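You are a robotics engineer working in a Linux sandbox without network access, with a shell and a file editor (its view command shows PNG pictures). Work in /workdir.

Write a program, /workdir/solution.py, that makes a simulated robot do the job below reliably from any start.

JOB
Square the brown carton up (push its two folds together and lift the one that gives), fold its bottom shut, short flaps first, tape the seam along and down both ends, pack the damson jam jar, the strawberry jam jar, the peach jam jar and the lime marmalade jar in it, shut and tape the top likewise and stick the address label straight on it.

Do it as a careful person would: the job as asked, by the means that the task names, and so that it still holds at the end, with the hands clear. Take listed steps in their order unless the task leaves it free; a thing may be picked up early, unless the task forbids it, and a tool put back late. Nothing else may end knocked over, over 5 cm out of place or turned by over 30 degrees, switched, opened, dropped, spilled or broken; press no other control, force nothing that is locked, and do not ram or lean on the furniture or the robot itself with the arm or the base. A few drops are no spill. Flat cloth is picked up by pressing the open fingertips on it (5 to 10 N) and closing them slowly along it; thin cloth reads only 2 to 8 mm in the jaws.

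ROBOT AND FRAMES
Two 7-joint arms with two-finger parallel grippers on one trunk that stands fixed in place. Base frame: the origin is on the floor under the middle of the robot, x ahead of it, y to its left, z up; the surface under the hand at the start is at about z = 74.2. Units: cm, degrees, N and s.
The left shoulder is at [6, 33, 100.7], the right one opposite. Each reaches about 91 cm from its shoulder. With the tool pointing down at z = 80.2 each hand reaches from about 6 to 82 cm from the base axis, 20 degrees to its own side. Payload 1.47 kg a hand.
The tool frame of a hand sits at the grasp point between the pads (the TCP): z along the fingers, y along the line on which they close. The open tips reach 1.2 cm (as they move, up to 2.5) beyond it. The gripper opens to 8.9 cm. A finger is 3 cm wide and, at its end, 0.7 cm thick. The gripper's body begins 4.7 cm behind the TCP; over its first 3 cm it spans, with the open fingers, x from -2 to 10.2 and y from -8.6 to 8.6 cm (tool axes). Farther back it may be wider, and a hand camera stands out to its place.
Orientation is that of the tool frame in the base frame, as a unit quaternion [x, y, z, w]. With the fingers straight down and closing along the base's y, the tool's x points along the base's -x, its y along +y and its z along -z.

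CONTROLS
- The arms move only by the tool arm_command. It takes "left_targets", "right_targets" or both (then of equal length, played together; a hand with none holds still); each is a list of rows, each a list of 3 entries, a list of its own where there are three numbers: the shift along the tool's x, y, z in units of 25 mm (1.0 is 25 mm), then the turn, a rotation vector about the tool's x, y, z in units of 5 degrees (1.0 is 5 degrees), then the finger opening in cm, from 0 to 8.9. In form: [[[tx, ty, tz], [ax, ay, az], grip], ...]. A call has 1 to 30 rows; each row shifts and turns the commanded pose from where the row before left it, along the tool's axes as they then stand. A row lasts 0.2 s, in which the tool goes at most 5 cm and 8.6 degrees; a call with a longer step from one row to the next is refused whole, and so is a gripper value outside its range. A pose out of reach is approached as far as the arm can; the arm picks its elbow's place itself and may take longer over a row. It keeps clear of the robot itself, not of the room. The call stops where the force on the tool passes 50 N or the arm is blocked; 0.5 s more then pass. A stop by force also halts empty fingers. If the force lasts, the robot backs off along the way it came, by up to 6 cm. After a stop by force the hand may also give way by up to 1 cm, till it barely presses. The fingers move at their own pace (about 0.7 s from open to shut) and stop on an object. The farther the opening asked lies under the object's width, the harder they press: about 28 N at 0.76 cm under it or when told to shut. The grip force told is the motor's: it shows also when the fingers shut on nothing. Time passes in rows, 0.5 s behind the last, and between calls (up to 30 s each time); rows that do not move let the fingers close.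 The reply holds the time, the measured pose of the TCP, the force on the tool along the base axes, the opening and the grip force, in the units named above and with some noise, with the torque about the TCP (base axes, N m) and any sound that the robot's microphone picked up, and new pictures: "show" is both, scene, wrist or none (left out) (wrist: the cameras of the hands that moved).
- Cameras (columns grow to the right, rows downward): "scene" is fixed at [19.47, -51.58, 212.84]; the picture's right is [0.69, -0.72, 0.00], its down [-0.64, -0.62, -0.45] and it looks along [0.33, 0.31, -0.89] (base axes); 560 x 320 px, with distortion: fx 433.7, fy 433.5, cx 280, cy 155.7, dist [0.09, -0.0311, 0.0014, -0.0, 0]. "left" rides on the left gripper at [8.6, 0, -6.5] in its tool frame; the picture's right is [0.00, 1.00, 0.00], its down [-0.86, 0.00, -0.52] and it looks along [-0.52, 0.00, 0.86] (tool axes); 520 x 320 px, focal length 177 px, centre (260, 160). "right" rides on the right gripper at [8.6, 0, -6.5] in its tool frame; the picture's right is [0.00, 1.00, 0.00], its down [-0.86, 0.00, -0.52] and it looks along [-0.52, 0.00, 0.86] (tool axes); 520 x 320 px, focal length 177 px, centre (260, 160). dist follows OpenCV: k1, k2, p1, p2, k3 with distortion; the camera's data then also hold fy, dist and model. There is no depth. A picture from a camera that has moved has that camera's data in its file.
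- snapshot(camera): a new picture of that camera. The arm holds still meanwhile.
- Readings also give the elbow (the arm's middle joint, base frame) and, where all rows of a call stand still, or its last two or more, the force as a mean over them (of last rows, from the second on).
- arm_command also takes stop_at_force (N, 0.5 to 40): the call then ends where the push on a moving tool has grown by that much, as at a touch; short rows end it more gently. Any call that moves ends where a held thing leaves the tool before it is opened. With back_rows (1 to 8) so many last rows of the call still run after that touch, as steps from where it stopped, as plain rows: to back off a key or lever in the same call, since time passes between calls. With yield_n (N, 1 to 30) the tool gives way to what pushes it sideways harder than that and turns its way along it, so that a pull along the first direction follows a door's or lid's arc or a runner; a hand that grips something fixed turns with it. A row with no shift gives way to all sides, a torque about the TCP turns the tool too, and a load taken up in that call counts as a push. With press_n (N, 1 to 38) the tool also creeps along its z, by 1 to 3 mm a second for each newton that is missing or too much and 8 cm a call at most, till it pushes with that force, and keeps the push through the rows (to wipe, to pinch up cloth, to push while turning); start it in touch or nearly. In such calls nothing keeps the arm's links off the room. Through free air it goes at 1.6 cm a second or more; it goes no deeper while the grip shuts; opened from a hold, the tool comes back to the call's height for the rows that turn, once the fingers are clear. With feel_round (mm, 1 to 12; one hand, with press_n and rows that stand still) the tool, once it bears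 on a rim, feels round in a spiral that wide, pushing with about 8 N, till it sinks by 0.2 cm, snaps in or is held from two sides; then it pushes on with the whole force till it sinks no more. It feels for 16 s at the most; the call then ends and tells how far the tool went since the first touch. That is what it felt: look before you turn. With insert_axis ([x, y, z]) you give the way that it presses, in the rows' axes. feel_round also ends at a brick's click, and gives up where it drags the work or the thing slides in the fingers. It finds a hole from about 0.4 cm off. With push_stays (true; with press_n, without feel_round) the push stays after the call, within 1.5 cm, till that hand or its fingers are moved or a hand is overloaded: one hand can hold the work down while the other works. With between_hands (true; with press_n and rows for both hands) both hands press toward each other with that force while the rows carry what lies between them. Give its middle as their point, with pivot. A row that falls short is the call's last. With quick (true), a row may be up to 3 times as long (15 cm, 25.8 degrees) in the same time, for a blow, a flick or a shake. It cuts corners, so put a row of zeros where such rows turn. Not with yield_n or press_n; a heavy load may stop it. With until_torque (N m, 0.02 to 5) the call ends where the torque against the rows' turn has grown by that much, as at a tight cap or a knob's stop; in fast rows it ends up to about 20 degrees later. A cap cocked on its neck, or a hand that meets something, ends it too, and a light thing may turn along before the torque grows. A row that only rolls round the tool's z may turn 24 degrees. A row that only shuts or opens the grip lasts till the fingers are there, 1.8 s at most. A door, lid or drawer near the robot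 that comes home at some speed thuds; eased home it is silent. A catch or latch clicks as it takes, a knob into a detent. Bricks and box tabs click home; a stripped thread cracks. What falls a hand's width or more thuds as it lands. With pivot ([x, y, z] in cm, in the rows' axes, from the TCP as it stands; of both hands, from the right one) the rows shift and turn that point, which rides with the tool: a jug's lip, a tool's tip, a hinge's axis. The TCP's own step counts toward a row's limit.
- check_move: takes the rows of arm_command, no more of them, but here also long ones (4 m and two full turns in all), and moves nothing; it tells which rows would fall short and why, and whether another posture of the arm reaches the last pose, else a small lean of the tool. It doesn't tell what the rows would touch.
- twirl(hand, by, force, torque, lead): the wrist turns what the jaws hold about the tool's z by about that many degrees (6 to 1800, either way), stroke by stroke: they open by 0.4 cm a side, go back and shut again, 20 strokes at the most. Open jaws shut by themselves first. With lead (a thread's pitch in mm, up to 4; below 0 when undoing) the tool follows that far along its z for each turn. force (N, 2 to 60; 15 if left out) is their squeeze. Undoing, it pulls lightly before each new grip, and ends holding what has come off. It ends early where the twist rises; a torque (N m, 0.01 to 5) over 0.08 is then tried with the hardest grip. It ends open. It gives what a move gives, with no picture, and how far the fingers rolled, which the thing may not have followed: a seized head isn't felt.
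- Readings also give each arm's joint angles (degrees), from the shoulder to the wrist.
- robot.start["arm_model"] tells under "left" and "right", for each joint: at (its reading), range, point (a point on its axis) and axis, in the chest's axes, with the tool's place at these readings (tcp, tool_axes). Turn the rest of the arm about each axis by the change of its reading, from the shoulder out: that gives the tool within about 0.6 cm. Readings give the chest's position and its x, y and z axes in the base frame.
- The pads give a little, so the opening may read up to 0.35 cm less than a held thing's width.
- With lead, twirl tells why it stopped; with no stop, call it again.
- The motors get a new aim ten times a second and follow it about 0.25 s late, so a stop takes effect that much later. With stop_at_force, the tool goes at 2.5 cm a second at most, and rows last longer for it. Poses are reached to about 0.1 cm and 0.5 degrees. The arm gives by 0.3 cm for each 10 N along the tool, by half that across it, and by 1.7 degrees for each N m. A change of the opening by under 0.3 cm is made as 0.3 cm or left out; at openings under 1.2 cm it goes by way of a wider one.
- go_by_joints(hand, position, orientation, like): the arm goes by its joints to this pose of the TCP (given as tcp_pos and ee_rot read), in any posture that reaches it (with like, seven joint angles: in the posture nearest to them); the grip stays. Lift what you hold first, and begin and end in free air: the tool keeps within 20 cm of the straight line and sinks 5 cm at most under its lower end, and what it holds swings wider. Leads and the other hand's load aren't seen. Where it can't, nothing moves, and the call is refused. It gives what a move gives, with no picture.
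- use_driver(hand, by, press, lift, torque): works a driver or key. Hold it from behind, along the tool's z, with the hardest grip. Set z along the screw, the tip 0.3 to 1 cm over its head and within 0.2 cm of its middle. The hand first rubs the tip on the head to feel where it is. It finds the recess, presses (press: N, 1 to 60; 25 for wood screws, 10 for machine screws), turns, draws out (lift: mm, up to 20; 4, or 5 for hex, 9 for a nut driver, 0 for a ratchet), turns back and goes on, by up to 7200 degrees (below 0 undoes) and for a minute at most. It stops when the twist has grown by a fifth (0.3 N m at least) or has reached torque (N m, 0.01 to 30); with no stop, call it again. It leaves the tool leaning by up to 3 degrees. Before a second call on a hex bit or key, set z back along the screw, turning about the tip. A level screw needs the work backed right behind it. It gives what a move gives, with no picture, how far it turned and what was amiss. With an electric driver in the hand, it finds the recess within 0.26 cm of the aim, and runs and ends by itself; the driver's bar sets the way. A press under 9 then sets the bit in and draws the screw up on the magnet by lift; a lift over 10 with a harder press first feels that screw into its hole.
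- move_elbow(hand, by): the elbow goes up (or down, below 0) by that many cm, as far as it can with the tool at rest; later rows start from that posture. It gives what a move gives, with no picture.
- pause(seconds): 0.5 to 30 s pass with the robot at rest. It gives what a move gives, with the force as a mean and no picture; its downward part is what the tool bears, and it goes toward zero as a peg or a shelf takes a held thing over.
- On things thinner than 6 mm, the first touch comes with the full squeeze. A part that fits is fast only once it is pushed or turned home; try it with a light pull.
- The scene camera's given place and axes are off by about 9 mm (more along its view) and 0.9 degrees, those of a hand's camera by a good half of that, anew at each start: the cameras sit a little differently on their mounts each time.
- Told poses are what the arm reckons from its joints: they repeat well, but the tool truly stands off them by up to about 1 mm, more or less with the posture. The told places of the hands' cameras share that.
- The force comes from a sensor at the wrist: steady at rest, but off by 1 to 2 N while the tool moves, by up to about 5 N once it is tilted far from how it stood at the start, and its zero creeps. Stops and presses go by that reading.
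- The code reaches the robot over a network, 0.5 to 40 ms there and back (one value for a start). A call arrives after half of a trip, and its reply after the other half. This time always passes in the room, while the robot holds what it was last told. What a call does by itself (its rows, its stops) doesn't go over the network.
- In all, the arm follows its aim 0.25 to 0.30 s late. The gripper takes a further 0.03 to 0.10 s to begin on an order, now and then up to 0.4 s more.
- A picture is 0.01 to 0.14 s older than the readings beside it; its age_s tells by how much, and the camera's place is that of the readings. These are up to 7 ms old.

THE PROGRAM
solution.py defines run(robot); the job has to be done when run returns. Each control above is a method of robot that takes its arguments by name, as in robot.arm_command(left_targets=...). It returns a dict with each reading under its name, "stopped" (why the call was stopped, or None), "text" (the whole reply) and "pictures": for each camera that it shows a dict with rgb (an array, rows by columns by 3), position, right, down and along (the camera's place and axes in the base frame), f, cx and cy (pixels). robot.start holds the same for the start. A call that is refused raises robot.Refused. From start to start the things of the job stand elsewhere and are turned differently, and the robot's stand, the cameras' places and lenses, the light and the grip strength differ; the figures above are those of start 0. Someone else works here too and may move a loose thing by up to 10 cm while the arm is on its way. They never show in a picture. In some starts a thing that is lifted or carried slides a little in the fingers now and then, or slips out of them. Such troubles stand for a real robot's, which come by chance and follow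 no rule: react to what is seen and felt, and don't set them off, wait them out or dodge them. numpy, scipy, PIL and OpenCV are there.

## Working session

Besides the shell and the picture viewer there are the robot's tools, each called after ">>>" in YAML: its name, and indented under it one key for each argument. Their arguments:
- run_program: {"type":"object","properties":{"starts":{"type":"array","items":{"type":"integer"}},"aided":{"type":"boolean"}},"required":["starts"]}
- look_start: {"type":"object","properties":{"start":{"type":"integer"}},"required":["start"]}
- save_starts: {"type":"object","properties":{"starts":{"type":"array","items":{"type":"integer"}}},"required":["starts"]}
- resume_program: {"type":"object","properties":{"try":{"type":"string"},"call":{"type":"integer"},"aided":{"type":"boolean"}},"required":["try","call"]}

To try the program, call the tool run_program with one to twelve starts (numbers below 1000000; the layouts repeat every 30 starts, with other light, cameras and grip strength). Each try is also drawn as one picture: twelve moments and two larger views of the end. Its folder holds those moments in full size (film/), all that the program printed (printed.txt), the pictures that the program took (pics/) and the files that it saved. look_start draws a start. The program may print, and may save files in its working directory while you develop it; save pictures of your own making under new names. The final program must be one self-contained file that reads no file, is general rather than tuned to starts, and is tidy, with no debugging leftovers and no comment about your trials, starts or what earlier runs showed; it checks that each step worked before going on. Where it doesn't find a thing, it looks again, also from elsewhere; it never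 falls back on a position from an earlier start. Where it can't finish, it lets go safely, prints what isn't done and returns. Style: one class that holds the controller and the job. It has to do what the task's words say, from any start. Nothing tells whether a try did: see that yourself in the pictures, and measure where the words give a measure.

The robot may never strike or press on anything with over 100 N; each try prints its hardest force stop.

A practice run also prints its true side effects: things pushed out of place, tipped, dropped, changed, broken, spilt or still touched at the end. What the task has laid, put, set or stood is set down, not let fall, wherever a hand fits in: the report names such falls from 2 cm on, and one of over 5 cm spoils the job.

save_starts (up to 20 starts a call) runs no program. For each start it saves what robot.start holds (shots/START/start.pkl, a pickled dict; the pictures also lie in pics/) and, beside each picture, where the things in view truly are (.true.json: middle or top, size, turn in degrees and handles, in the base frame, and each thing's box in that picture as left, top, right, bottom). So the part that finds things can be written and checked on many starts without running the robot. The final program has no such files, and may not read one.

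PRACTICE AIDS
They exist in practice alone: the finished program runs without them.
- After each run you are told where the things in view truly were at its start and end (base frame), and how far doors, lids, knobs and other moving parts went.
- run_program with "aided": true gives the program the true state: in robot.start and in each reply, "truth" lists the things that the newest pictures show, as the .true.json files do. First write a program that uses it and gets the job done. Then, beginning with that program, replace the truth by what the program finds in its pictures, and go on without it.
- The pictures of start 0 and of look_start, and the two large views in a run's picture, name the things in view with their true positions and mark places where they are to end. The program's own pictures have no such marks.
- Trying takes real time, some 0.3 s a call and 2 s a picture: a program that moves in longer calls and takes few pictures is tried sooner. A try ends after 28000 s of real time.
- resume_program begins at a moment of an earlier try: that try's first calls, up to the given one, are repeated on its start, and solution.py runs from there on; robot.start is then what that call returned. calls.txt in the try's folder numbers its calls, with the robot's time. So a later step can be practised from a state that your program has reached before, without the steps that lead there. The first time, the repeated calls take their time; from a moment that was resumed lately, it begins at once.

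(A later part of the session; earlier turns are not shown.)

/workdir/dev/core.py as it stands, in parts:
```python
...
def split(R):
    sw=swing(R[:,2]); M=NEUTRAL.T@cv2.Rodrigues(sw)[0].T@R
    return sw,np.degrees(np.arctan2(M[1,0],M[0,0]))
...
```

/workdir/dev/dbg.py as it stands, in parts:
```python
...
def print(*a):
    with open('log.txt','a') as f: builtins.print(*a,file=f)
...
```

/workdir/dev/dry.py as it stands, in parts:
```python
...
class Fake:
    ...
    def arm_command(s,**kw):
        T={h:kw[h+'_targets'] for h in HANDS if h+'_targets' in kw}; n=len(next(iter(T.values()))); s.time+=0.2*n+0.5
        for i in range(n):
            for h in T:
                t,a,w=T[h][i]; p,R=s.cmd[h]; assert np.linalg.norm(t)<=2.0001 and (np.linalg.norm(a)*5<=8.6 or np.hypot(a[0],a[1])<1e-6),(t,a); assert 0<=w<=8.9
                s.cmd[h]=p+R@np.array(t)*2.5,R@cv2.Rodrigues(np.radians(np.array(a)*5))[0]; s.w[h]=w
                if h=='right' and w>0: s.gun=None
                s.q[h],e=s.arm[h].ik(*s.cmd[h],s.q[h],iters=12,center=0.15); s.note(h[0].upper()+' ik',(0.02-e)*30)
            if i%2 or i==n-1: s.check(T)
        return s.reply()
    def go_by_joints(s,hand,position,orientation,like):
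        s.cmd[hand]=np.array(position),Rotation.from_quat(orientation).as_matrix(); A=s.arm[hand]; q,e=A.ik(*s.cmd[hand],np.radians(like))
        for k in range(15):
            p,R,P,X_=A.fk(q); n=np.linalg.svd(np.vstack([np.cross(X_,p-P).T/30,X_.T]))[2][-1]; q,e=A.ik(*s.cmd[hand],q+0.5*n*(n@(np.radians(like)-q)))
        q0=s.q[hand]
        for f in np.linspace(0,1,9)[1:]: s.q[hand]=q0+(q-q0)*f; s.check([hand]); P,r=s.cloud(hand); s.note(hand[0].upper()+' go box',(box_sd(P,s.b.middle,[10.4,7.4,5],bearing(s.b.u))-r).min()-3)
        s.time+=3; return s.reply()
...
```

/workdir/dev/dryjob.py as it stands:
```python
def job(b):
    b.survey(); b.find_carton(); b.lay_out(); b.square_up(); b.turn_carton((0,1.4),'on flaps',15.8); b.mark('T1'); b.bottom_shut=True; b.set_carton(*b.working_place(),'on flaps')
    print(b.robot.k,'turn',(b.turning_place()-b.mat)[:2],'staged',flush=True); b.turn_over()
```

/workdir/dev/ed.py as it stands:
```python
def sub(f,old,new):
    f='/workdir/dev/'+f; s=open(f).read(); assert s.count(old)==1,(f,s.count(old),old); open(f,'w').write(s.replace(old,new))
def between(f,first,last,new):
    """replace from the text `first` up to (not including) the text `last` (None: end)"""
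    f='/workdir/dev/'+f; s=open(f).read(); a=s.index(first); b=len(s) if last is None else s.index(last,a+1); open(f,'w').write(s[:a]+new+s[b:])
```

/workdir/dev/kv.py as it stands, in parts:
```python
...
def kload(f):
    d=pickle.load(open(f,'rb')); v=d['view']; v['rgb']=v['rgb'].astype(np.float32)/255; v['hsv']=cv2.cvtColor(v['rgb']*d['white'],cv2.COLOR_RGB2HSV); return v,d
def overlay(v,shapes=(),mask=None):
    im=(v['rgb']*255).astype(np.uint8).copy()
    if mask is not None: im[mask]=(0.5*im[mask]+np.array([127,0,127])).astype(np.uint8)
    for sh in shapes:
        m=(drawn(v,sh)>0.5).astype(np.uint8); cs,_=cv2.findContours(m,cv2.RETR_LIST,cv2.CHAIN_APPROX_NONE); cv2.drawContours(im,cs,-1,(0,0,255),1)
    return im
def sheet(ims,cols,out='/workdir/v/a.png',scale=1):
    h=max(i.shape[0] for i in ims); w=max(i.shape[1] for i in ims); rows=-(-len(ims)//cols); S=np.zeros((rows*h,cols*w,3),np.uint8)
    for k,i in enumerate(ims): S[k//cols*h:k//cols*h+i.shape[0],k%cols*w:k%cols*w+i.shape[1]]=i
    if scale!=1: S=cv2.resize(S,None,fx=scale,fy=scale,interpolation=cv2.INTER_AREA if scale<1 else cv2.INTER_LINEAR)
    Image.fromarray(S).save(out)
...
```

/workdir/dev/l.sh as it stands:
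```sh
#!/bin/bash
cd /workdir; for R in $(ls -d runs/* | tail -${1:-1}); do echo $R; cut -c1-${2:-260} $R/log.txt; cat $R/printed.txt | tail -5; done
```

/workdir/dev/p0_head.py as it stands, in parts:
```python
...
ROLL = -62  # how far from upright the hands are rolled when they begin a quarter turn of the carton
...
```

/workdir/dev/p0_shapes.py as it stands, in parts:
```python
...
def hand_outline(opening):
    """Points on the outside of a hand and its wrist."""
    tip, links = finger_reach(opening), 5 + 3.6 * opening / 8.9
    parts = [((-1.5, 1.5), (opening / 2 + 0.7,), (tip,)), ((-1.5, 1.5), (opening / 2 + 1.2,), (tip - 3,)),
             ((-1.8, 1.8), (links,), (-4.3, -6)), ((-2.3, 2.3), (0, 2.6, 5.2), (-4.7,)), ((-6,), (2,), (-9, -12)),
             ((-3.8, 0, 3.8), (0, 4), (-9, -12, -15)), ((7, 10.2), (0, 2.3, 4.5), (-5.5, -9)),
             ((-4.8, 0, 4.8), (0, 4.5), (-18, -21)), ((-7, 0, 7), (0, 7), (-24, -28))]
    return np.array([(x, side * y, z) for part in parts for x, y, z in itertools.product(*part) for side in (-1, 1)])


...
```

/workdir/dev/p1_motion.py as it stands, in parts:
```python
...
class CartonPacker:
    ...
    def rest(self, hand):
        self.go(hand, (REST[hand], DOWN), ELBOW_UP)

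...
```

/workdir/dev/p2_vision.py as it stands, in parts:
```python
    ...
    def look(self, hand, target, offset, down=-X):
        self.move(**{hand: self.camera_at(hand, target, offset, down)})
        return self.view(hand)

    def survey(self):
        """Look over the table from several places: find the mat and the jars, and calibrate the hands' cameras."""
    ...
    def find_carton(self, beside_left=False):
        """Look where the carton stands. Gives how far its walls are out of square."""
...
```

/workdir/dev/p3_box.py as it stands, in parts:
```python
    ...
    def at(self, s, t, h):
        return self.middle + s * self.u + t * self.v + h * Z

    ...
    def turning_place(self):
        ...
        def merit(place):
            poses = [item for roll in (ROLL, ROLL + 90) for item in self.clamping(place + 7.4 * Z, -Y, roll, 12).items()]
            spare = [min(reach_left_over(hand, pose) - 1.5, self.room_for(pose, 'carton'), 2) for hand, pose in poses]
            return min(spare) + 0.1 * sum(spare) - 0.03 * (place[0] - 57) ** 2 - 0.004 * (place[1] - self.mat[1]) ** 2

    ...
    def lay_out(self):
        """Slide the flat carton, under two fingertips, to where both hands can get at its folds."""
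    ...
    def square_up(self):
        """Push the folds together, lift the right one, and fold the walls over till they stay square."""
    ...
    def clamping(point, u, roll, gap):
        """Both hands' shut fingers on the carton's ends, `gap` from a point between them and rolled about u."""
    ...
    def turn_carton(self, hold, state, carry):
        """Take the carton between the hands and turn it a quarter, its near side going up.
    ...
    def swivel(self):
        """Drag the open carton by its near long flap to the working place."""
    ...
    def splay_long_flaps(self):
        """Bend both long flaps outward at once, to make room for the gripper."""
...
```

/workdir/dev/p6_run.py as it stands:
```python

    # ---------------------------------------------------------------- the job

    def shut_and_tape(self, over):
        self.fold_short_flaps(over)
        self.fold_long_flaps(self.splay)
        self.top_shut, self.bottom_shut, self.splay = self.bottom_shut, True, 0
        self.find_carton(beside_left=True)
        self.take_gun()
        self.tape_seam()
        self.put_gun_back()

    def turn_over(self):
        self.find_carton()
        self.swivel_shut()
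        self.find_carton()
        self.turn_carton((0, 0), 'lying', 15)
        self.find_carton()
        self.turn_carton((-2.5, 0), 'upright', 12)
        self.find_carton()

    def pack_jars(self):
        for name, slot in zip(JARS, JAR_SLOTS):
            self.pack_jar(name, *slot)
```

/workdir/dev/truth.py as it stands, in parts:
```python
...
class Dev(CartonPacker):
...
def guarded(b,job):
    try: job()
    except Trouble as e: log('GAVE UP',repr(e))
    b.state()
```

```bash
cd /workdir && python3 - <<'E'
exec(open('dev/ed.py').read())
sub('dry.py',"for f in np.linspace(0,1,9)[1:]: s.q[hand]","for f in [1]: s.q[hand]")
sub('dry.py',"        T={h:kw[h+'_targets']","        if 'stop_at_force' in kw and s.b.stance=='flat': kw={k:[[[x*0.28 for x in r[0]],r[1],r[2]] for r in v] if 'targets' in k else v for k,v in kw.items()}\n        T={h:kw[h+'_targets']")
E
for r in -70 -66; do sed -i "s/^ROLL = -[0-9]*/ROLL = $r/" dev/p0_head.py; echo ROLL $r; python3 dev/dry.py 2>&1 | cut -c1-200 | awk '/staged/{printf "%s; ",$0;next}{print}' | sed 's/\. */ /g;s/ staged//g;s/turn //g' | grep -vE "^(flat|lifted|eased|view upright)"; done
```

```text
ROLL -70
0 [-8 5 ]; 4 [-8 0 ]; 1 [-2 -2 ]; 5 [-1 -1 ]; 2 [-8 -1 ]; 6 [-8 -3 ]; 3 [-7 2 ]; 7 [-8 0 ]; 8 [-7 -1 ]; 12 [-8 -3 ]; 9 [-8 0 ]; 13 [-8 -3 ]; 10 [-8 -1 ]; 14 [-2 0 ]; 11 [-8 0 ]; 15 [-8 -1 ]; 16 [-8 -3 ]; 20 [-8 7 ]; 17 [-8 0 ]; 21 [-8 -1 ]; 18 [-6 -4 ]; 22 [-8 0 ]; 19 [-8 2 ]; 23 [-8 -1 ]; 24 [-7 7 ]; 28 [-8 6 ]; 25 [-8 -1 ]; 29 [-1 -1 ]; 26 [-8 -3 ]; 27 [-8 0 ]; clamped | L strawberry | n=7 20:-1 7 24:-1 7 0:-1 5 5:-0 9 13:-0 4
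clamped | L peach | n=4 6:-1 5 14:-0 7 18:-0 4 1:-0 3
view lying | L lime | n=3 20:-0 9 24:-0 8 7:-0 0
floor | L strawberry | n=1 13:-0 1
T1 | R reach | n=4 19:-1 5 28:-0 7 13:-0 2 20:-0 2
view flat | L torso | n=1 15:-1 0
view on flaps | L reach | n=1 15:-0 0
floor | L peach | n=1 18:-0 8
arc | L peach | n=1 18:-0 8
turned | L reach | n=1 19:-1 1
turned | R reach | n=2 19:-1 4 28:-0 3
down | L reach | n=1 19:-0 9
down | R reach | n=1 19:-1 1
T1 | L reach | n=1 19:-0 6
view lying | R reach | n=1 19:-0 1
down | L lime | n=2 24:-1 3 28:-0 6
down | L feeder | n=2 28:-1 2 24:-0 6
view lying | L feeder | n=2 28:-1 1 24:-0 5
clamped | L damson | n=2 28:-1 7 25:-0 4
clamped | L lime | n=2 26:-0 4 29:-0 1
ROLL -66
0 [-2 -2 ]; 4 [-8 0 ]; 1 [-3 -2 ]; 5 [-2 -1 ]; 2 [-8 -1 ]; 6 [-8 -3 ]; 3 [-2 -1 ]; 7 [-7 -1 ]; 8 [-5 -1 ]; 12 [-8 -3 ]; 9 [-8 0 ]; 13 [-8 -2 ]; 10 [-8 -1 ]; 14 [-1 -1 ]; 11 [-8 0 ]; 15 [-8 -1 ]; 16 [-8 -2 ]; 20 [-8 7 ]; 21 [-8 -1 ]; 17 [-8 0 ]; 22 [-8 0 ]; 18 [-4 1 ]; 23 [-8 -1 ]; 19 [-8 4 ]; 28 [-8 6 ]; 24 [-8 -3 ]; 29 [-2 -1 ]; 25 [-8 -3 ]; 26 [-8 -2 ]; 27 [-8 0 ]; clamped | L strawberry | n=7 0:-2 3 20:-1 7 24:-1 6 19:-0 7 5:-0 4
clamped | L peach | n=3 18:-1 7 6:-1 5 14:-0 2
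floor | L strawberry | n=1 13:-0 1
turned | L reach | n=4 19:-1 7 28:-0 8 20:-0 4 13:-0 0
turned | R reach | n=5 19:-2 1 28:-1 5 20:-1 1 13:-0 7 15:-0 4
down | R reach | n=5 19:-1 8 28:-1 2 20:-0 8 13:-0 4 15:-0 0
T1 | R reach | n=6 19:-2 2 28:-1 8 20:-1 4 13:-1 0 15:-0 8
view flat | L torso | n=1 15:-1 0
view on flaps | L reach | n=1 15:-0 0
floor | L peach | n=1 18:-0 8
arc | L peach | n=1 18:-0 8
down | L strawberry | n=1 18:-0 9
view lying | L strawberry | n=1 18:-0 6
view lying | L feeder | n=2 28:-1 1 18:-0 1
down | L reach | n=3 19:-1 5 28:-0 7 20:-0 3
T1 | R ik | n=1 19:-42 5
T1 | L reach | n=2 19:-1 3 28:-0 2
T1 | R J4 | n=1 19:-1 0
view lying | L reach | n=1 19:-0 0
view lying | L lime | n=2 20:-1 2 19:-1 2
view lying | R reach | n=3 19:-0 8 28:-0 5 20:-0 0
down | L feeder | n=2 28:-1 1 20:-0 0
clamped | L damson | n=2 28:-1 7 25:-0 1
clamped | L lime | n=1 26:-0 1
T1 | L feeder | n=1 28:-0 0
down | L lime | n=1 28:-0 7
```

```bash
cd /workdir && sed -i "s/^ROLL = -[0-9]*/ROLL = -70/" dev/p0_head.py && python3 - <<'E'
exec(open('dev/ed.py').read())
sub('p3_box.py',"poses = [item for roll in (ROLL, ROLL + 90) for item in self.clamping(place + 7.4 * Z, -Y, roll, 12).items()]",
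"poses = [item for roll, height in ((ROLL, 8.9), (ROLL + 90, 7.4))\n                     for item in self.clamping(place + height * Z, -Y, roll, 12).items()]")
sub('p0_shapes.py',"((-4.8, 0, 4.8), (0, 4.5), (-18, -21)), ((-7, 0, 7), (0, 7), (-24, -28))","((-4.8, 0, 4.8), (0, 4.5), (-18, -21, -24, -27))")
sub('p6_run.py',"self.turn_carton((-2.5, 0), 'upright', 12)","self.turn_carton((-2.5, 1.5), 'upright', 14)")
E
python3 dev/dry.py 2>&1 | cut -c1-200 | awk '/staged/{printf "%s; ",$0;next}{print}' | sed 's/\. */ /g;s/ staged//g;s/turn //g' | grep -vE "^(flat|lifted|eased|view upright)"
cat > dev/x1.py <<'E'
def inspect(b):
    b.look('left',b.at(-10,0,3),-16*b.u+10*Z,-b.u); b.rest('left'); b.look('right',b.at(10,0,3),12*b.u+14*Z-6*b.v,-b.v); b.rest('right')
def run(robot):
    b=Dev(robot); b.peek=('released','down','short released','shut','cut','swivelled','splayed','jar down')
    def job():
        b.survey(); b.find_carton(); b.lay_out(); b.square_up(); b.turn_carton((0,1.4),'on flaps',15.8); b.find_carton(); b.swivel()
        b.shut_and_tape(118); inspect(b)
        b.turn_over(); b.swivel(); b.splay_long_flaps(); b.pack_jars(); b.find_carton(); b.shut_and_tape(106); inspect(b); b.find_carton()
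    guarded(b,job)
E
dev/b.sh dev/x1.py
```

```text
4 [-5 -1 ]; 0 [ 1 -1 ]; 5 [ 1 -1 ]; 1 [ 2 -1 ]; 2 [-8 -1 ]; 6 [-7 -4 ]; 3 [-1 -2 ]; 7 [-6 -1 ]; 8 [-6 -2 ]; 9 [-5 -1 ]; 12 [-8 -3 ]; 10 [-8 -2 ]; 13 [-8 -3 ]; 11 [-8 -1 ]; 16 [-8 -3 ]; 14 [ 1 -1 ]; 17 [-6 -1 ]; 15 [-8 -2 ]; 18 [-7 -4 ]; 20 [-8 4 ]; 19 [-8 3 ]; 21 [-8 -2 ]; 24 [-8 -4 ]; 22 [-8 -1 ]; 25 [-8 -3 ]; 26 [-8 -3 ]; 23 [-8 -1 ]; 27 [-8 -1 ]; 28 [-8 3 ]; 29 [-3 -1 ]; clamped | L strawberry | n=5 24:-1 7 0:-1 5 13:-0 4 12:-0 4 20:-0 2
clamped | L peach | n=2 6:-1 5 18:-0 4
floor | L strawberry | n=1 13:-0 1
T1 | R reach | n=5 28:-2 0 20:-1 5 19:-1 2 15:-0 3 13:-0 2
view flat | L torso | n=1 15:-1 0
view on flaps | L reach | n=3 28:-1 5 20:-1 0 15:-0 6
floor | L peach | n=1 18:-0 8
arc | L peach | n=1 18:-0 8
turned | L reach | n=3 28:-1 1 19:-0 9 20:-0 7
turned | R reach | n=3 28:-1 6 20:-1 2 19:-1 1
down | L reach | n=3 28:-1 2 19:-0 8 20:-0 7
down | R reach | n=3 28:-1 3 19:-0 9 20:-0 9
T1 | L reach | n=3 28:-0 5 19:-0 4 20:-0 1
view lying | L lime | n=2 28:-1 1 19:-0 2
down | L feeder | n=3 19:-1 1 20:-0 8 28:-0 1
view lying | R reach | n=2 28:-0 7 20:-0 2
clamped | L damson | n=2 25:-0 4 28:-0 2
clamped | L lime | n=2 26:-0 4 29:-0 1
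T1 | R ik | n=1 28:-23 4
T1 | R J4 | n=1 28:-1 0
down | L lime | n=1 28:-1 0
view lying | L feeder | n=1 28:-1 1
```

>>> run_program:
  starts: [0]
  aided: true

```text
start 0: the program ran to its end; ended at 577 s after 324 calls; force stops 0; side effects: none; picture: runs/054_start0/film.png
truly, at the start (base frame, cm): brown carton middle [60.0, -11.0, 74.4], turned -90.0 degrees; damson jam jar middle [53.1, 16.0, 77.1], turned -117.0 degrees; brown carton inside top [56.0, -11.0, 81.5], turned -90.0 degrees; strawberry jam jar middle [47.0, 5.7, 77.2], turned 133.0 degrees; peach jam jar middle [49.5, 25.4, 77.1], turned 138.0 degrees; lime marmalade jar middle [63.3, 19.9, 77.1], turned 174.0 degrees; address label middle [71.0, 13.0, 81.5], turned -90.0 degrees; brown carton left bottom flap middle [52.3, -8.0, 75.0], turned to 0.0 degrees (shut 90.0, open 0.0); brown carton front bottom flap middle [51.9, -11.0, 74.4], turned to 0.0 degrees (shut 90.0, open 0.0); brown carton back bottom flap middle [51.9, -25.0, 75.3], turned to 0.0 degrees (shut 90.0, open 0.0); brown carton left wall middle [60.0, -8.0, 75.0], turned to 2.0 degrees (shut 90.0, open 0.0); brown carton back wall middle [60.0, -25.0, 75.3], turned to 178.0 degrees (shut 90.0, open 0.0); brown carton left top flap middle [67.7, -8.0, 75.0], turned to 0.0 degrees (shut 90.0, open 0.0); brown carton front top flap middle [68.1, -11.0, 74.4], turned to 0.0 degrees (shut 90.0, open 0.0); brown carton back top flap middle [68.1, -25.0, 75.3], turned to 0.0 degrees (shut 90.0, open 0.0)
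truly, at the end (base frame, cm): brown carton middle [67.6, -9.3, 78.9], turned -38.0 degrees; damson jam jar middle [60.6, -9.9, 78.0], turned -117.0 degrees; brown carton inside top [63.1, -15.0, 75.0], turned -38.0 degrees; strawberry jam jar middle [69.3, -16.3, 78.0], turned 142.0 degrees; peach jam jar middle [57.3, -14.5, 78.0], turned 139.0 degrees; lime marmalade jar middle [57.6, 10.3, 77.1], turned -167.0 degrees; address label middle [71.0, 13.0, 81.5], turned -90.0 degrees; brown carton left top flap middle [55.2, -8.8, 86.7], turned to -1.4 degrees (shut 90.0, open 0.0); label feeder middle [73.6, 13.0, 77.7], turned -90.0 degrees; brown carton left wall middle [55.3, -8.8, 78.9], turned to 88.1 degrees (shut 90.0, open 0.0); brown carton front top flap middle [67.9, -9.0, 87.0], turned to -7.0 degrees (shut 90.0, open 0.0); brown carton left bottom flap middle [58.2, -10.9, 74.7], turned to 89.7 degrees (shut 90.0, open 0.0); brown carton front bottom flap middle [65.4, -12.1, 74.4], turned to 90.0 degrees (shut 90.0, open 0.0); brown carton back top flap middle [58.4, -21.7, 86.9], turned to -16.1 degrees (shut 90.0, open 0.0); brown carton back bottom flap middle [61.3, -18.1, 74.4], turned to 90.0 degrees (shut 90.0, open 0.0); brown carton back wall middle [59.0, -20.9, 78.9], turned to 91.9 degrees (shut 90.0, open 0.0)
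truly, parts that move: brown carton left bottom flap turns from 90 (shut) to 0 (open) degrees: 0 at the start, 0 to 105.5 on the way, 89.7 at the end; brown carton front bottom flap turns from 90 (shut) to 0 (open) degrees: 0 at the start, -0.1 to 90.3 on the way, 90 at the end; brown carton back bottom flap turns from 90 (shut) to 0 (open) degrees: 0 at the start, -0.2 to 90.3 on the way, 90 at the end; brown carton left wall turns from 90 (shut) to 0 (open) degrees: 2 at the start, 2 to 135 on the way, 88.1 at the end; brown carton back wall turns from 90 (shut) to 0 (open) degrees: 178 at the start, 45 to 178 on the way, 91.9 at the end; brown carton left top flap turns from 90 (shut) to 0 (open) degrees: 0 at the start, -5.2 to 0 on the way, -1.4 at the end; brown carton front top flap turns from 90 (shut) to 0 (open) degrees: 0 at the start, -7 to 1 on the way, -7 at the end; brown carton back top flap turns from 90 (shut) to 0 (open) degrees: 0 at the start, -18.9 to 1.5 on the way, -16.1 at the end
```

```bash
cd /workdir && dev/l.sh 1 200 | grep -vE "fit |fit\b" | cut -c1-190
```

```text
runs/054_start0
16 calibrated [-0.45 -1.23  0.42  0.12 -0.58  0.29] [-0.04 -0.58  1.26  0.16 -0.06  0.18]
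16 mat [ 60.82 -17.96  74.2 ]
23 dragged L[-54.2,-21.6,36.0] F[0.0,0.0,0.2] w8.9 [-7,-29,1,119,0,90,-6] R[3.5,-3.0,6.1] F[0.1,-0.3,-0.1] w7.0 [31,21,-20,115,10,45,4]
30 floor L[-19.0,0.0,-0.5] F[-0.1,0.0,0.1] w0.0 [16,42,18,94,-8,41,36] R[18.8,-0.3,-0.5] F[-0.1,0.0,0.1] w0.0 [20,29,-28,117,17,37,-18]
32 flat L[-17.9,0.3,-0.5] F[-11.7,-0.7,3.7] w0.0 [18,43,17,91,-9,42,37] R[17.8,-0.3,0.5] F[11.7,-0.2,0.2] w0.0 [22,28,-29,117,16,38,-15] span 35.74
34 lifted L[-17.7,0.6,-0.4] F[-20.2,-0.5,6.4] w0.0 [19,44,17,89,-9,44,38] R[17.3,-0.2,3.7] F[16.9,-0.3,3.7] w0.0 [24,24,-30,117,13,42,-12] span 35.22
35 eased L[-17.6,0.3,-0.4] F[-8.0,0.5,2.9] w0.0 [18,43,17,91,-9,42,38] R[17.5,-0.2,3.6] F[6.9,-0.1,0.9] w0.0 [23,24,-30,116,13,42,-13]
36 arc L[-10.4,0.2,-0.4] F[-4.6,0.2,2.9] w0.0 [-4,56,44,98,6,18,12] R[11.7,0.5,12.9] F[2.2,0.1,6.9] w0.0 [23,14,-27,111,13,55,-10]
38 over L[-24.1,0.1,23.4] F[-0.0,-0.4,0.5] w0.0 [-38,25,64,105,20,49,9] R[2.0,0.3,9.7] F[0.8,-0.0,1.5] w0.0 [45,27,-26,103,-15,62,27]
40 released L[-24.1,0.1,23.4] F[-0.0,-0.2,0.2] w0.0 [-38,25,64,105,20,49,9] R[9.3,0.3,25.2] F[0.5,-0.1,0.2] w0.0 [32,9,-27,97,-5,74,6]
      baw=89.1 babo=0.0 bat=-0.0 rw=90.9 rbo=-0.0 rt=-0.0 lw=90.9 lbo=0.0 lt=-0.0 | bc[-1.3,0.4,-0.3] baw[-1.5,0.4,14.0] rw[8.8,0.4,6.8] lw[-11.6,0.3,6.8] -90.0
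      true [58.0,-19.6,81.6] -89.7 wall 90.9
48 clamped L[-10.4,0.8,1.2] F[-9.3,-0.0,1.4] w0.0 [-26,88,68,125,-10,-48,-61] R[10.6,0.8,1.3] F[10.3,0.6,1.8] w0.0 [-95,88,70,140,-5,5,-84]
49 turned L[-10.6,1.4,3.5] F[-9.8,-0.4,0.4] w0.0 [-22,37,50,103,32,51,7] R[10.5,1.0,3.7] F[11.4,0.1,-0.1] w0.0 [-62,43,62,105,13,70,2]
51 down L[-10.5,1.3,-0.5] F[-13.9,-2.4,8.6] w0.0 [-21,41,48,105,32,46,4] R[10.5,1.3,-0.6] F[10.3,0.9,6.7] w0.0 [-59,46,59,106,11,66,0]
      rw=88.7 lw=88.7 lbo=0.0 rbo=-0.0 rt=-0.0 lt=-0.0 baw=91.4 babo=0.0 bat=1.2 | bc[-0.2,-7.3,0.0] rw[10.1,-0.0,0.0] lw[-10.3,-0.2,0.0] baw[0.0,7.1,0.0] -89.0
      true [52.4,-13.0,85.8] -88.6 wall 88.1
60 pinched L[-49.1,-13.6,23.7] F[-0.3,0.1,0.1] w0.0 [-7,-29,1,119,1,90,-6] R[-0.1,-7.2,7.7] F[0.6,-0.5,0.1] w0.4 [-10,-6,36,124,4,61,112]
      true [60.0,-19.1,85.8] -38.6 wall 87.0
66 short ready L[-13.5,-0.0,8.8] F[0.4,0.3,-0.1] w0.0 [11,8,32,125,-37,9,36] R[13.4,0.5,8.9] F[0.0,-0.4,0.3] w0.0 [-11,34,22,72,-8,70,47]
67 short over L[-5.7,-0.1,4.6] F[2.7,-0.3,4.7] w0.0 [23,26,19,107,-51,9,46] R[5.5,0.7,3.5] F[0.3,-0.7,5.4] w0.0 [-12,24,25,96,-7,55,53]
70 short released L[-14.4,5.9,17.0] F[0.4,0.2,-0.1] w0.0 [-6,-3,45,124,6,17,-5] R[6.6,0.5,13.8] F[0.4,-0.6,-0.2] w0.0 [-11,22,25,82,-5,72,51]
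      rbo=62.6 babo=-0.2 fbo=0.0 rw=87.4 lbo=62.8 baw=92.6 lw=87.4 rt=-0.0 bat=0.8 | bc[-0.3,-7.0,0.0] rw[10.2,0.1,0.0] baw[0.3,7.3,0.0] lw[-10.2,0.1,0.0] -39.0
73 shorts held L[-13.2,7.2,13.0] F[0.7,0.1,0.0] w4.0 [-26,28,82,131,50,-35,-63] R[0.1,-2.4,4.3] F[0.6,-0.8,3.4] w7.6 [0,15,13,105,-4,58,145]
75 pinched L[-7.0,7.2,9.5] F[0.4,0.6,-0.1] w0.4 [-8,38,66,118,48,-37,-69] R[0.0,-2.4,4.3] F[0.1,-0.9,3.2] w7.6 [0,15,13,105,-4,58,145]
76 far flap L[-7.0,3.0,7.5] F[0.7,1.7,1.2] w0.4 [33,49,37,102,51,-71,-104] R[0.0,-2.4,4.2] F[0.2,-1.4,3.1] w7.6 [0,15,13,105,-4,58,144]
78 near ready L[-7.0,3.0,7.5] F[0.2,0.8,1.9] w0.4 [33,48,37,102,52,-71,-104] R[-2.1,-10.7,9.3] F[0.1,-0.4,0.7] w0.0 [-8,-13,8,135,30,45,110]
79 near flap L[-7.0,3.4,7.4] F[-0.1,4.3,0.1] w0.4 [33,49,37,102,52,-71,-104] R[-1.8,-2.5,6.8] F[2.4,-3.7,3.8] w0.0 [-4,0,14,127,28,36,118]
80 near held L[-7.0,3.2,7.4] F[0.9,3.3,-0.1] w0.4 [33,49,37,102,52,-71,-105] R[4.6,-2.1,5.7] F[0.4,-2.7,8.0] w0.0 [-6,9,10,117,26,38,114]
84 over L[-4.9,-0.1,10.8] F[0.6,0.5,0.7] w8.9 [16,43,57,85,94,-39,-112] R[4.6,-2.1,5.6] F[1.3,-0.8,6.0] w0.0 [-6,9,10,117,26,38,114]
85 hold L[-5.0,-0.2,6.2] F[2.2,-1.0,5.2] w3.6 [15,41,53,96,82,-35,-95] R[4.6,-2.1,5.6] F[1.6,-0.5,5.3] w0.0 [-6,9,10,117,26,38,114]
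90 shut L[-5.0,-0.2,5.8] F[0.8,0.6,17.0] w3.6 [15,41,52,98,77,-35,-90] R[4.5,-12.2,17.3] F[0.5,-0.2,-0.2] w0.0 [-12,-8,4,117,25,59,110]
      lbo=90.0 lw=88.0 fbo=90.3 babo=90.3 baw=92.0 rbo=90.0 lt=-0.0 ft=-0.7 bat=1.4 | bc[0.2,-7.0,0.0] lw[-10.0,-0.1,0.0] baw[0.2,7.3,0.0] -38.0
101 at gun L[-5.1,-0.1,5.8] F[2.4,0.3,16.9] w3.6 [15,41,54,98,76,-36,-90] R[18.0,-25.2,-10.2] F[0.7,0.0,0.1] w6.5 [-78,51,63,134,39,-25,-87]
103 gun level L[-5.1,-0.1,5.8] F[2.0,0.3,17.2] w3.6 [15,41,54,98,76,-36,-90] R[15.9,-27.3,11.0] F[0.2,-0.4,-4.1] w2.2 [-43,4,24,110,1,56,-21]
104 gun in hand [49.04  0.21  0.12] 0.99
107 gun in hand [48.6   0.34 -0.02] 0.99
109 roll 12.7 -6.0 3 0 f=2.2,0.5 at [11.8,-5.9] aim [11.7,-5.9] F[2.9,-0.2,-3.8] LF[2.2,0.3,17.1]
110 roll 11.8 -6.0 3 0 f=4.5,0.6 at [11.5,-5.8] aim [10.8,-5.9] F[5.2,-0.1,-3.7] LF[1.6,0.2,17.4]
111 roll 11.5 -6.0 3 0 f=6.0,1.0 at [11.5,-5.8] aim [10.6,-5.9] F[6.7,0.1,-3.3] LF[1.5,0.4,17.4]
112 roll 11.5 -4.5 3 0 f=5.7,-0.3 at [11.4,-4.4] aim [10.5,-4.4] F[6.4,-0.2,-4.6] LF[0.2,0.4,17.7]
113 roll 11.4 -3.0 3 0 f=5.9,-0.3 at [11.4,-2.9] aim [10.5,-2.9] F[6.6,-0.6,-4.6] LF[-0.5,0.7,18.0] rip
114 roll 11.4 -1.5 3 0 f=5.6,-0.2 at [11.3,-1.4] aim [10.4,-1.4] F[6.3,-0.1,-4.5] LF[-0.8,0.6,18.1] rip
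115 roll 11.3 -0.2 3 0 f=4.2,-0.2 at [11.4,-0.2] aim [10.9,-0.1] F[4.9,-0.3,-4.5] LF[0.2,0.8,17.8]
116 roll 11.3 0.3 6 18 f=3.2,2.3 at [11.2,0.5] aim [10.8,0.3] F[3.9,0.1,-2.0] LF[1.6,0.4,17.3]
117 roll 11.0 0.8 9 36 f=3.5,1.9 at [10.9,0.8] aim [10.6,0.7] F[4.2,-0.1,-2.4] LF[1.5,0.4,17.3] rip
118 roll 10.7 1.1 12 54 f=2.5,3.1 at [10.6,1.2] aim [10.4,1.0] F[3.2,-0.2,-1.2] LF[1.4,0.4,17.3]
119 roll 10.3 1.3 15 72 f=2.2,5.6 at [10.1,1.4] aim [10.1,1.2] F[2.9,-0.3,1.3] LF[1.6,0.4,17.2]
120 roll 10.3 1.5 15 72 f=1.1,3.2 at [10.0,1.5] aim [10.1,1.4] F[1.8,0.1,-1.1] LF[1.6,0.5,17.1]
121 roll 9.8 1.6 18 90 f=0.2,3.3 at [9.6,1.5] aim [9.7,1.4] F[0.9,0.0,-1.0] LF[1.9,0.5,17.2]
122 roll 9.3 1.5 18 90 f=0.9,7.7 at [9.3,1.4] aim [9.2,1.0] F[1.6,-0.4,3.4] LF[1.8,0.4,17.0]
123 roll 8.0 1.4 18 90 f=1.0,8.1 at [8.0,1.5] aim [7.9,1.0] F[1.7,0.2,3.8] LF[1.8,0.5,17.1]
124 roll 6.3 1.5 18 90 f=1.0,7.8 at [6.4,1.5] aim [6.2,1.0] F[1.7,0.0,3.5] LF[1.8,0.4,17.2] rip
125 roll 4.4 1.5 18 90 f=0.8,7.5 at [4.4,1.5] aim [4.3,1.0] F[1.5,-0.2,3.2] LF[1.8,0.3,17.1] rip
126 roll 2.5 1.5 18 90 f=1.0,7.6 at [2.4,1.4] aim [2.4,1.0] F[1.7,-0.2,3.3] LF[1.8,0.2,17.1] rip
126 half way L[-5.1,-0.1,5.8] F[1.8,0.2,17.1] w3.6 [15,41,53,98,76,-36,-90] R[-0.1,1.4,24.3] F[1.7,-0.2,3.3] w2.2 [-10,-13,20,122,38,33,105] roller[2.4,-0.0,1.4]
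132 anchored L[-0.3,6.0,5.3] F[2.2,-0.8,20.8] w0.0 [-6,79,91,66,112,-36,-118] R[-0.1,1.5,24.3] F[1.7,0.0,3.3] w2.2 [-10,-13,20,122,38,33,105] roller[2.4,0.1,1.4]
133 roll -0.2 1.4 24 90 f=0.6,7.2 at [-0.3,1.4] aim [-0.5,1.0] F[1.3,-0.0,2.9] LF[2.2,-0.9,20.8] rip
134 roll -2.2 1.4 29 90 f=0.8,7.4 at [-2.4,1.4] aim [-2.5,0.9] F[1.5,0.6,3.1] LF[2.2,-0.4,20.9] rip, rip
135 roll -4.2 1.4 35 90 f=1.2,7.3 at [-4.4,1.3] aim [-4.6,0.8] F[1.9,0.3,3.0] LF[1.8,-0.6,20.8] rip
136 roll -6.2 1.3 40 90 f=1.2,7.3 at [-6.4,1.3] aim [-6.6,0.7] F[1.9,0.6,3.0] LF[1.8,-0.4,20.9] rip
137 roll -7.7 1.3 45 90 f=1.2,7.5 at [-7.9,1.3] aim [-8.2,0.6] F[1.9,0.5,3.2] LF[1.8,-0.7,20.8] rip
138 roll -9.0 1.3 48 90 f=0.6,6.7 at [-9.3,1.2] aim [-9.5,0.5] F[1.3,1.1,2.4] LF[2.3,-0.7,20.7] rip
  !! 139  ['right hand out of reach, approached as far as the arm can: row 1'] [[-6, 79, 91, 66, 112, -36, -118], [-3, -44, 43, 157, -8, 2, 161]]
140 roll -10.3 1.2 48 90 f=-0.1,4.1 at [-10.5,1.2] aim [-10.4,0.9] F[0.6,0.1,-0.2] LF[1.6,-0.5,21.0]
141 roll -10.8 1.2 49 108 f=0.2,0.4 at [-11.2,0.8] aim [-10.8,0.9] F[0.9,0.1,-3.9] LF[1.4,-0.5,21.0]
142 roll -11.2 0.9 50 126 f=0.3,0.1 at [-11.5,0.7] aim [-11.1,0.8] F[1.0,0.3,-4.2] LF[1.4,-0.4,21.1]
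143 roll -11.5 0.6 51 144 f=0.6,0.1 at [-11.7,0.5] aim [-11.4,0.5] F[1.3,0.3,-4.2] LF[1.4,-0.3,21.1]
144 roll -11.8 0.2 52 162 f=0.7,0.2 at [-11.7,0.3] aim [-11.5,0.2] F[1.4,0.3,-4.1] LF[1.4,-0.3,21.0]
145 roll -11.8 -0.3 54 180 f=-2.0,1.2 at [-11.8,-0.0] aim [-11.5,-0.2] F[-1.3,0.7,-3.1] LF[1.6,-0.3,20.9]
  !! 146  ['right hand out of reach, approached as far as the arm can: row 1'] [[-6, 79, 91, 66, 112, -36, -118], [-5, -51, 55, 159, -2, 2, 164]]
147 roll -11.7 -0.9 54 180 f=-4.1,0.3 at [-11.7,-0.6] aim [-11.1,-0.6] F[-3.4,0.3,-4.0] LF[1.7,-0.5,20.8] rip
148 roll -11.7 -2.4 54 180 f=-4.0,0.3 at [-11.7,-2.2] aim [-11.1,-2.1] F[-3.3,0.9,-4.0] LF[1.7,-0.5,20.9] rip
149 roll -11.7 -3.9 54 180 f=-3.7,0.1 at [-11.7,-3.5] aim [-11.1,-3.6] F[-3.0,0.7,-4.2] LF[1.7,-0.5,20.8]
150 roll -11.7 -5.4 54 180 f=-4.0,0.6 at [-11.7,-5.1] aim [-11.1,-5.1] F[-3.3,0.4,-3.7] LF[1.9,-0.5,20.8] rip
151 roll -11.7 -6.8 54 180 f=-4.0,0.4 at [-11.6,-6.5] aim [-11.0,-6.5] F[-3.3,0.7,-3.9] LF[1.9,-0.5,20.8]
151 down near wall L[-0.3,6.0,5.3] F[1.9,-0.5,20.8] w0.0 [-6,79,91,66,112,-36,-118] R[-23.8,1.5,11.8] F[-3.3,0.7,-3.9] w2.2 [-15,-50,70,163,4,-8,167] roller[-11.6,0.1,-6.5]
  !! 152  ['right hand out of reach, approached as far as the arm can: row 1'] [[-6, 79, 91, 66, 112, -36, -118], [-15, -50, 70, 163, 4, -8, 167]]
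153 roll -11.6 -6.8 48 180 f=-3.8,0.4 at [-11.6,-6.6] aim [-11.1,-6.5] F[-3.1,0.5,-3.9] LF[1.9,-0.5,20.8]
154 roll -11.6 -6.8 44 180 f=-5.0,1.2 at [-11.6,-6.5] aim [-11.0,-6.5] F[-4.3,0.2,-3.1] LF[2.1,-0.6,20.8] snap
155 cut L[-0.3,6.0,5.3] F[1.7,-0.4,20.9] w0.0 [-6,79,91,66,112,-36,-118] R[-24.4,1.4,13.9] F[1.4,0.5,-3.8] w2.2 [-3,-42,54,161,9,0,158] roller[-15.0,-0.0,-6.5]
      babo=90.2 baw=91.9 lbo=89.9 fbo=90.2 rbo=89.9 lw=88.1 bat=1.4 rw=88.1 | bc[-0.1,-7.0,0.0] baw[0.4,7.4,0.0] lw[-10.0,0.2,0.0] rw[10.4,0.1,0.0] -37.0
163 gun down L[-51.0,30.6,23.7] F[0.1,-0.1,0.2] w0.0 [-8,-29,1,119,0,90,-6] R[18.2,-25.0,-10.3] F[0.1,-0.2,-1.4] w2.2 [-78,50,62,136,32,-25,-80] roller[33.7,-15.5,-15.7]
      true [60.4,-19.1,85.8] -37.6 wall 88.1
196 on lid L[-7.1,-0.3,5.0] F[0.3,-0.2,5.5] w0.0 [17,24,26,109,-57,12,143] R[7.0,-0.1,5.3] F[1.2,0.7,5.6] w0.0 [-3,15,7,109,25,41,-66]
197 swivelled L[-13.9,5.5,4.9] F[-0.8,-1.7,6.1] w0.0 [-38,59,81,113,-39,35,52] R[-5.2,-5.2,5.3] F[1.8,0.1,4.8] w0.0 [2,-9,14,142,-12,23,27]
      lbo=89.9 rbo=89.9 lw=88.1 fbo=90.2 rw=88.1 babo=90.2 baw=91.9 lt=-0.0 rt=-0.0 | bc[-14.6,-4.6,0.0] lw[-15.9,7.7,0.0] rw[-2.3,-7.6,0.0] baw[-3.6,4.6,0.0] -86.0
      true [53.0,-13.5,85.8] -85.8 wall 88.1
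207 clamped L[-10.4,0.7,-0.2] F[-10.4,-0.2,2.3] w0.0 [-29,78,65,141,-9,-61,-54] R[10.7,0.8,-0.2] F[9.8,1.2,1.7] w0.0 [-98,84,73,150,-2,1,-83]
208 turned L[-10.7,-0.1,7.0] F[-9.9,-0.3,0.6] w0.0 [-26,37,54,108,31,47,7] R[10.4,-0.3,7.0] F[10.5,0.2,0.6] w0.0 [-63,41,63,109,14,68,1]
210 down L[-10.6,-0.1,-0.7] F[-13.1,-1.1,6.0] w0.0 [-22,46,50,108,30,40,2] R[10.4,-0.1,-0.6] F[9.2,1.6,7.1] w0.0 [-59,48,56,110,11,61,-3]
      rw=88.1 lw=88.1 lbo=89.9 rbo=89.9 rt=-0.0 lt=-0.0 fbo=90.2 babo=90.2 baw=91.9 ft=-0.0 | bc[-0.4,0.1,7.1] rw[10.0,0.1,-0.1] lw[-10.3,-0.0,-0.1] baw[0.1,0.1,-7.2] None
      true [52.5,-13.0,81.5] -88.6 wall 88.1
222 clamped L[-10.4,-1.7,1.4] F[-9.5,0.9,1.5] w0.0 [-27,83,62,140,-14,-63,-55] R[10.6,-1.8,1.3] F[9.9,0.5,3.0] w0.0 [-106,85,67,155,-6,1,-87]
223 turned L[-10.6,1.5,8.4] F[-9.9,0.3,0.4] w0.0 [-23,40,51,103,29,48,8] R[10.5,1.3,8.4] F[10.4,-0.4,0.4] w0.0 [-60,44,61,106,12,68,1]
225 down L[-10.6,1.4,1.7] F[-11.6,0.6,1.4] w0.0 [-20,47,48,105,29,42,3] R[10.4,1.4,1.9] F[9.2,-0.5,6.3] w0.0 [-56,50,55,106,10,62,-2]
      rw=88.1 lw=88.1 rt=-0.0 lt=-0.0 lbo=89.8 rbo=89.8 ft=-0.0 fbo=90.1 baw=91.9 | bc[-0.4,7.1,-0.2] rw[10.1,-0.1,-0.3] lw[-10.3,-0.2,-0.2] baw[0.1,-7.3,-0.2] -90.0
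      true [52.3,-13.1,78.9] -88.9 wall 88.1
234 pinched L[-49.0,-14.0,30.4] F[-0.2,-0.1,0.3] w0.0 [-8,-29,1,119,0,90,-6] R[-0.1,-7.1,7.7] F[0.6,-0.4,3.1] w0.4 [-10,0,37,130,0,49,116]
      true [60.1,-19.1,78.9] -38.4 wall 88.1
240 splay ready L[0.0,4.1,9.6] F[0.2,0.1,0.1] w0.0 [28,35,12,96,-31,10,115] R[-0.0,-4.4,9.6] F[-0.1,-0.2,-0.2] w0.0 [-26,11,37,117,-2,48,140]
241 splayed L[0.0,12.0,8.3] F[-4.3,0.8,14.8] w0.0 [16,38,19,95,-30,9,107] R[-0.1,-11.9,6.8] F[-0.2,0.1,0.4] w0.0 [-31,2,34,130,7,42,126]
      ft=-5.4 bat=-14.4 lt=-0.0 rt=-0.0 baw=91.9 lw=88.1 fbo=90.1 lbo=89.8 rw=88.1 | bc[-0.1,12.7,-0.3] baw[0.5,-1.6,0.8] lw[-10.1,5.5,0.3] rw[10.3,5.7,0.3] -38.0
      true [63.4,-14.9,78.9] -38.0 wall 88.1
253 jar gripped L[-51.0,25.8,30.4] F[-0.2,0.3,0.3] w0.0 [-7,-29,1,119,0,90,-6] R[-26.8,19.8,-1.7] F[0.1,-0.0,0.2] w4.9 [20,45,30,94,-42,28,27] roller[-21.4,35.8,-13.6]
255 over carton L[-51.0,25.8,30.4] F[-0.3,0.3,0.4] w0.0 [-7,-29,1,119,0,90,-6] R[-0.6,3.9,17.5] F[0.0,0.0,-1.2] w4.2 [-31,32,55,90,-4,57,-32] roller[1.2,20.5,5.3]
257 jar down L[-51.0,25.8,30.4] F[-0.3,0.3,0.2] w0.0 [-7,-29,1,119,0,90,-6] R[-4.2,3.6,0.3] F[0.3,-0.1,0.5] w4.2 [-26,41,47,107,-11,32,-31] roller[-2.5,20.1,-12.1]
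      lw=88.1 lbo=89.7 fbo=90.1 ft=-7.0 lt=-0.0 babo=90.0 baw=91.9 bat=-14.4 rbo=89.7 rw=88.1 | bc[-0.1,7.6,-0.3] djj[-4.4,2.9,-0.8] lw[-10.2,0.6,-0.3] baw[0.1,-6.8,-0.3] rw[10.1,0.2,-0.3] N
266 jar gripped L[-51.0,25.8,30.4] F[-0.3,0.5,0.3] w0.0 [-7,-29,1,119,0,90,-6] R[-25.5,7.9,-1.7] F[0.5,-0.3,0.1] w4.9 [7,28,32,123,-49,15,36] roller[-19.6,23.7,-13.6]
268 over carton L[-51.0,25.8,30.4] F[-0.3,0.3,0.2] w0.0 [-7,-29,1,119,0,90,-6] R[0.4,3.7,17.7] F[0.5,-0.2,-1.9] w4.9 [-30,18,52,107,-19,37,-24] roller[5.0,20.3,6.7]
270 jar down L[-51.0,25.8,30.4] F[-0.3,0.2,0.4] w0.0 [-7,-29,1,119,0,90,-6] R[4.3,3.8,-0.1] F[0.5,-0.5,-0.5] w4.9 [-17,38,33,107,-40,18,-13] roller[8.9,20.4,-11.0]
      rw=88.1 rbo=89.7 fbo=90.1 ft=-6.9 rt=-0.8 babo=90.0 baw=91.9 lbo=89.7 bat=-14.4 lw=88.1 | bc[-0.2,7.5,-0.3] djj[-5.4,2.8,-1.2] sjj[4.3,3.0,-0.4] rw[10.1,0.2,-0.3] baw[-0.0,-6.8,-0.2] l
280 jar gripped L[-35.0,24.5,-1.8] F[-0.8,-0.1,2.9] w4.6 [0,12,9,133,-4,33,2] R[-1.3,-26.9,32.6] F[-0.0,-0.1,0.4] w6.1 [-4,-13,0,102,0,90,-4]
284 jar down L[-19.5,16.9,-1.2] F[-0.0,0.2,-1.4] w4.1 [11,31,14,103,-10,46,6] R[-1.2,-26.9,32.6] F[-0.1,-0.3,0.3] w6.1 [-4,-13,0,102,0,90,-4]
      lw=88.1 lt=-0.7 lbo=89.7 ft=-6.8 fbo=90.0 rbo=89.7 rw=88.1 rt=-1.4 | bc[-0.0,7.5,-0.3] djj[-5.2,2.8,-1.2] sjj[5.5,3.0,-1.2] lw[-10.1,0.5,-0.3] rw[10.2,0.2,-0.3] None
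294 jar gripped L[-51.0,25.8,30.6] F[-0.0,0.4,0.1] w5.3 [-6,-29,0,119,0,90,-5] R[-19.9,16.8,-1.9] F[0.1,0.1,0.2] w4.8 [28,52,18,69,-16,60,8] roller[-13.8,28.6,-19.4]
296 over carton L[-51.0,25.8,30.6] F[-0.2,0.4,0.2] w5.3 [-6,-29,0,119,0,90,-5] R[-0.3,-2.9,17.5] F[0.0,-0.2,-1.1] w4.8 [-4,29,22,75,-1,84,-36] roller[0.3,9.9,-0.5]
298 jar down L[-51.0,25.8,30.6] F[-0.2,0.3,0.2] w5.3 [-6,-29,0,119,0,90,-5] R[-4.4,-2.9,-0.7] F[0.3,2.1,1.0] w4.8 [-2,34,21,99,-2,56,-35] roller[-3.9,9.9,-18.7]
      baw=91.9 lw=88.1 lbo=89.7 bat=-18.7 lt=-1.3 rbo=89.7 ft=-7.0 rw=88.1 rt=-1.4 | bc[-0.0,7.5,-0.3] sjj[5.5,3.0,-1.2] pjj[-4.5,-2.9,-0.9] baw[0.2,-6.9,-0.3] lw[-10.1,0.5,-0.3] rw[10.2,0.2
308 jar gripped L[-20.7,28.2,-2.0] F[-0.1,0.8,0.3] w4.8 [5,35,8,97,-6,47,-26] R[-1.2,-26.9,32.7] F[-0.0,-0.1,0.3] w6.0 [-4,-13,0,102,0,91,-4]
312 jar down L[-19.5,17.1,-2.0] F[0.1,0.2,-0.2] w4.8 [16,31,8,104,-6,44,4] R[-1.2,-26.9,32.7] F[-0.3,0.2,0.5] w6.0 [-4,-13,0,102,0,91,-4]
      lw=88.1 lt=-1.4 lbo=89.7 ft=-7.0 fbo=90.0 baw=91.9 bat=-16.1 rw=88.1 | bc[-0.1,7.4,-0.3] djj[-5.3,2.7,-1.2] sjj[5.5,2.9,-1.2] pjj[-5.2,-2.9,-1.2] lw[-10.2,0.4,-0.3] baw[0.0,-7.0,-0.3] 
322 jar gripped L[-50.9,25.8,30.6] F[-0.2,0.4,0.3] w6.0 [-7,-29,1,119,0,90,-6] R[-19.8,17.2,-1.9] F[0.2,-0.2,0.3] w4.7 [29,53,17,67,-16,61,8] roller[-13.7,28.9,-19.4]
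  !! 323 stopped in row 4 (right hand): the held thing left the tool; the commanded pose is now the measured one [] [[-7, -29, 1, 119, 0, 90, -6], [29, 48, 18, 60, -14, 73, 6]]
GAVE UP Slipped('the lime marmalade jar slipped out of the fingers')
      lt=-1.4 lw=88.1 ft=-7.0 lbo=89.7 fbo=90.0 bat=-16.1 babo=90.0 baw=91.9 | bc[-0.1,7.4,-0.3] djj[-5.3,2.7,-1.2] sjj[5.5,2.9,-1.2] pjj[-5.2,-2.9,-1.2] lw[-10.2,0.4,-0.3] baw[0.0,-7.0,-0.3
```

```bash
cd /workdir
ls runs/054_start0/ runs/054_start0/pics | head -80 | tr '\n' ' '; python3 - <<'E'
exec(open('/workdir/dev/kv.py').read())
fs=sorted(glob.glob('/workdir/runs/054_start0/k*.pkl')); print([f[-14:-4] for f in fs])
sel=[f for f in fs if 164<int(f.split('/k')[-1][:3])<176][:2]+[f for f in fs if int(f.split('/k')[-1][:3])>238][:4]
sheet([overlay(kload(f)[0]) for f in sel],2)
E
```

```text
runs/054_start0/: calls.pkl calls.txt film film.png k000_left.pkl k000_right.pkl k004_right.pkl k007_left.pkl k008_right.pkl k011_left.pkl k012_right.pkl k015_left.pkl k016_right.pkl k019_right.pkl k025_right.pkl k043_right.pkl k058_right.pkl k065_right.pkl k093_right.pkl k096_right.pkl k099_right.pkl k104_right.pkl k107_right.pkl k168_left.pkl k171_right.pkl k174_right.pkl k202_right.pkl k217_right.pkl k232_right.pkl k239_right.pkl k248_right.pkl k250_right.pkl k263_right.pkl k277_left.pkl k291_right.pkl k305_left.pkl k319_right.pkl log.txt pics printed.txt solution.py states.pkl  runs/054_start0/pics: 000_left.json 000_left.png 000_right.json 000_right.png 000_scene.json 000_scene.png 005_right.json 005_right.png 009_left.json 009_left.png 010_right.json 010_right.png 014_left.json 014_left.png 015_right.json 015_right.png 018_left.json 018_left.png 019_right.json 019_right.png 023_right.json 023_right.png 030_right.json 030_right.png 052_scene.json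 052_scene.png 054_right.json 054_right.png 066_scene.json 066_scene.png 073_right.json 073_right.png 082_right.json 082_right.png 090_scene.json ['/k000_left', 'k000_right', 'k004_right', '/k007_left', 'k008_right', '/k011_left', 'k012_right', '/k015_left', 'k016_right', 'k019_right', 'k025_right', 'k043_right', 'k058_right', 'k065_right', 'k093_right', 'k096_right', 'k099_right', 'k104_right', 'k107_right', '/k168_left', 'k171_right', 'k174_right', 'k202_right', 'k217_right', 'k232_right', 'k239_right', 'k248_right', 'k250_right', 'k263_right', '/k277_left', 'k291_right', '/k305_left', 'k319_right']
```

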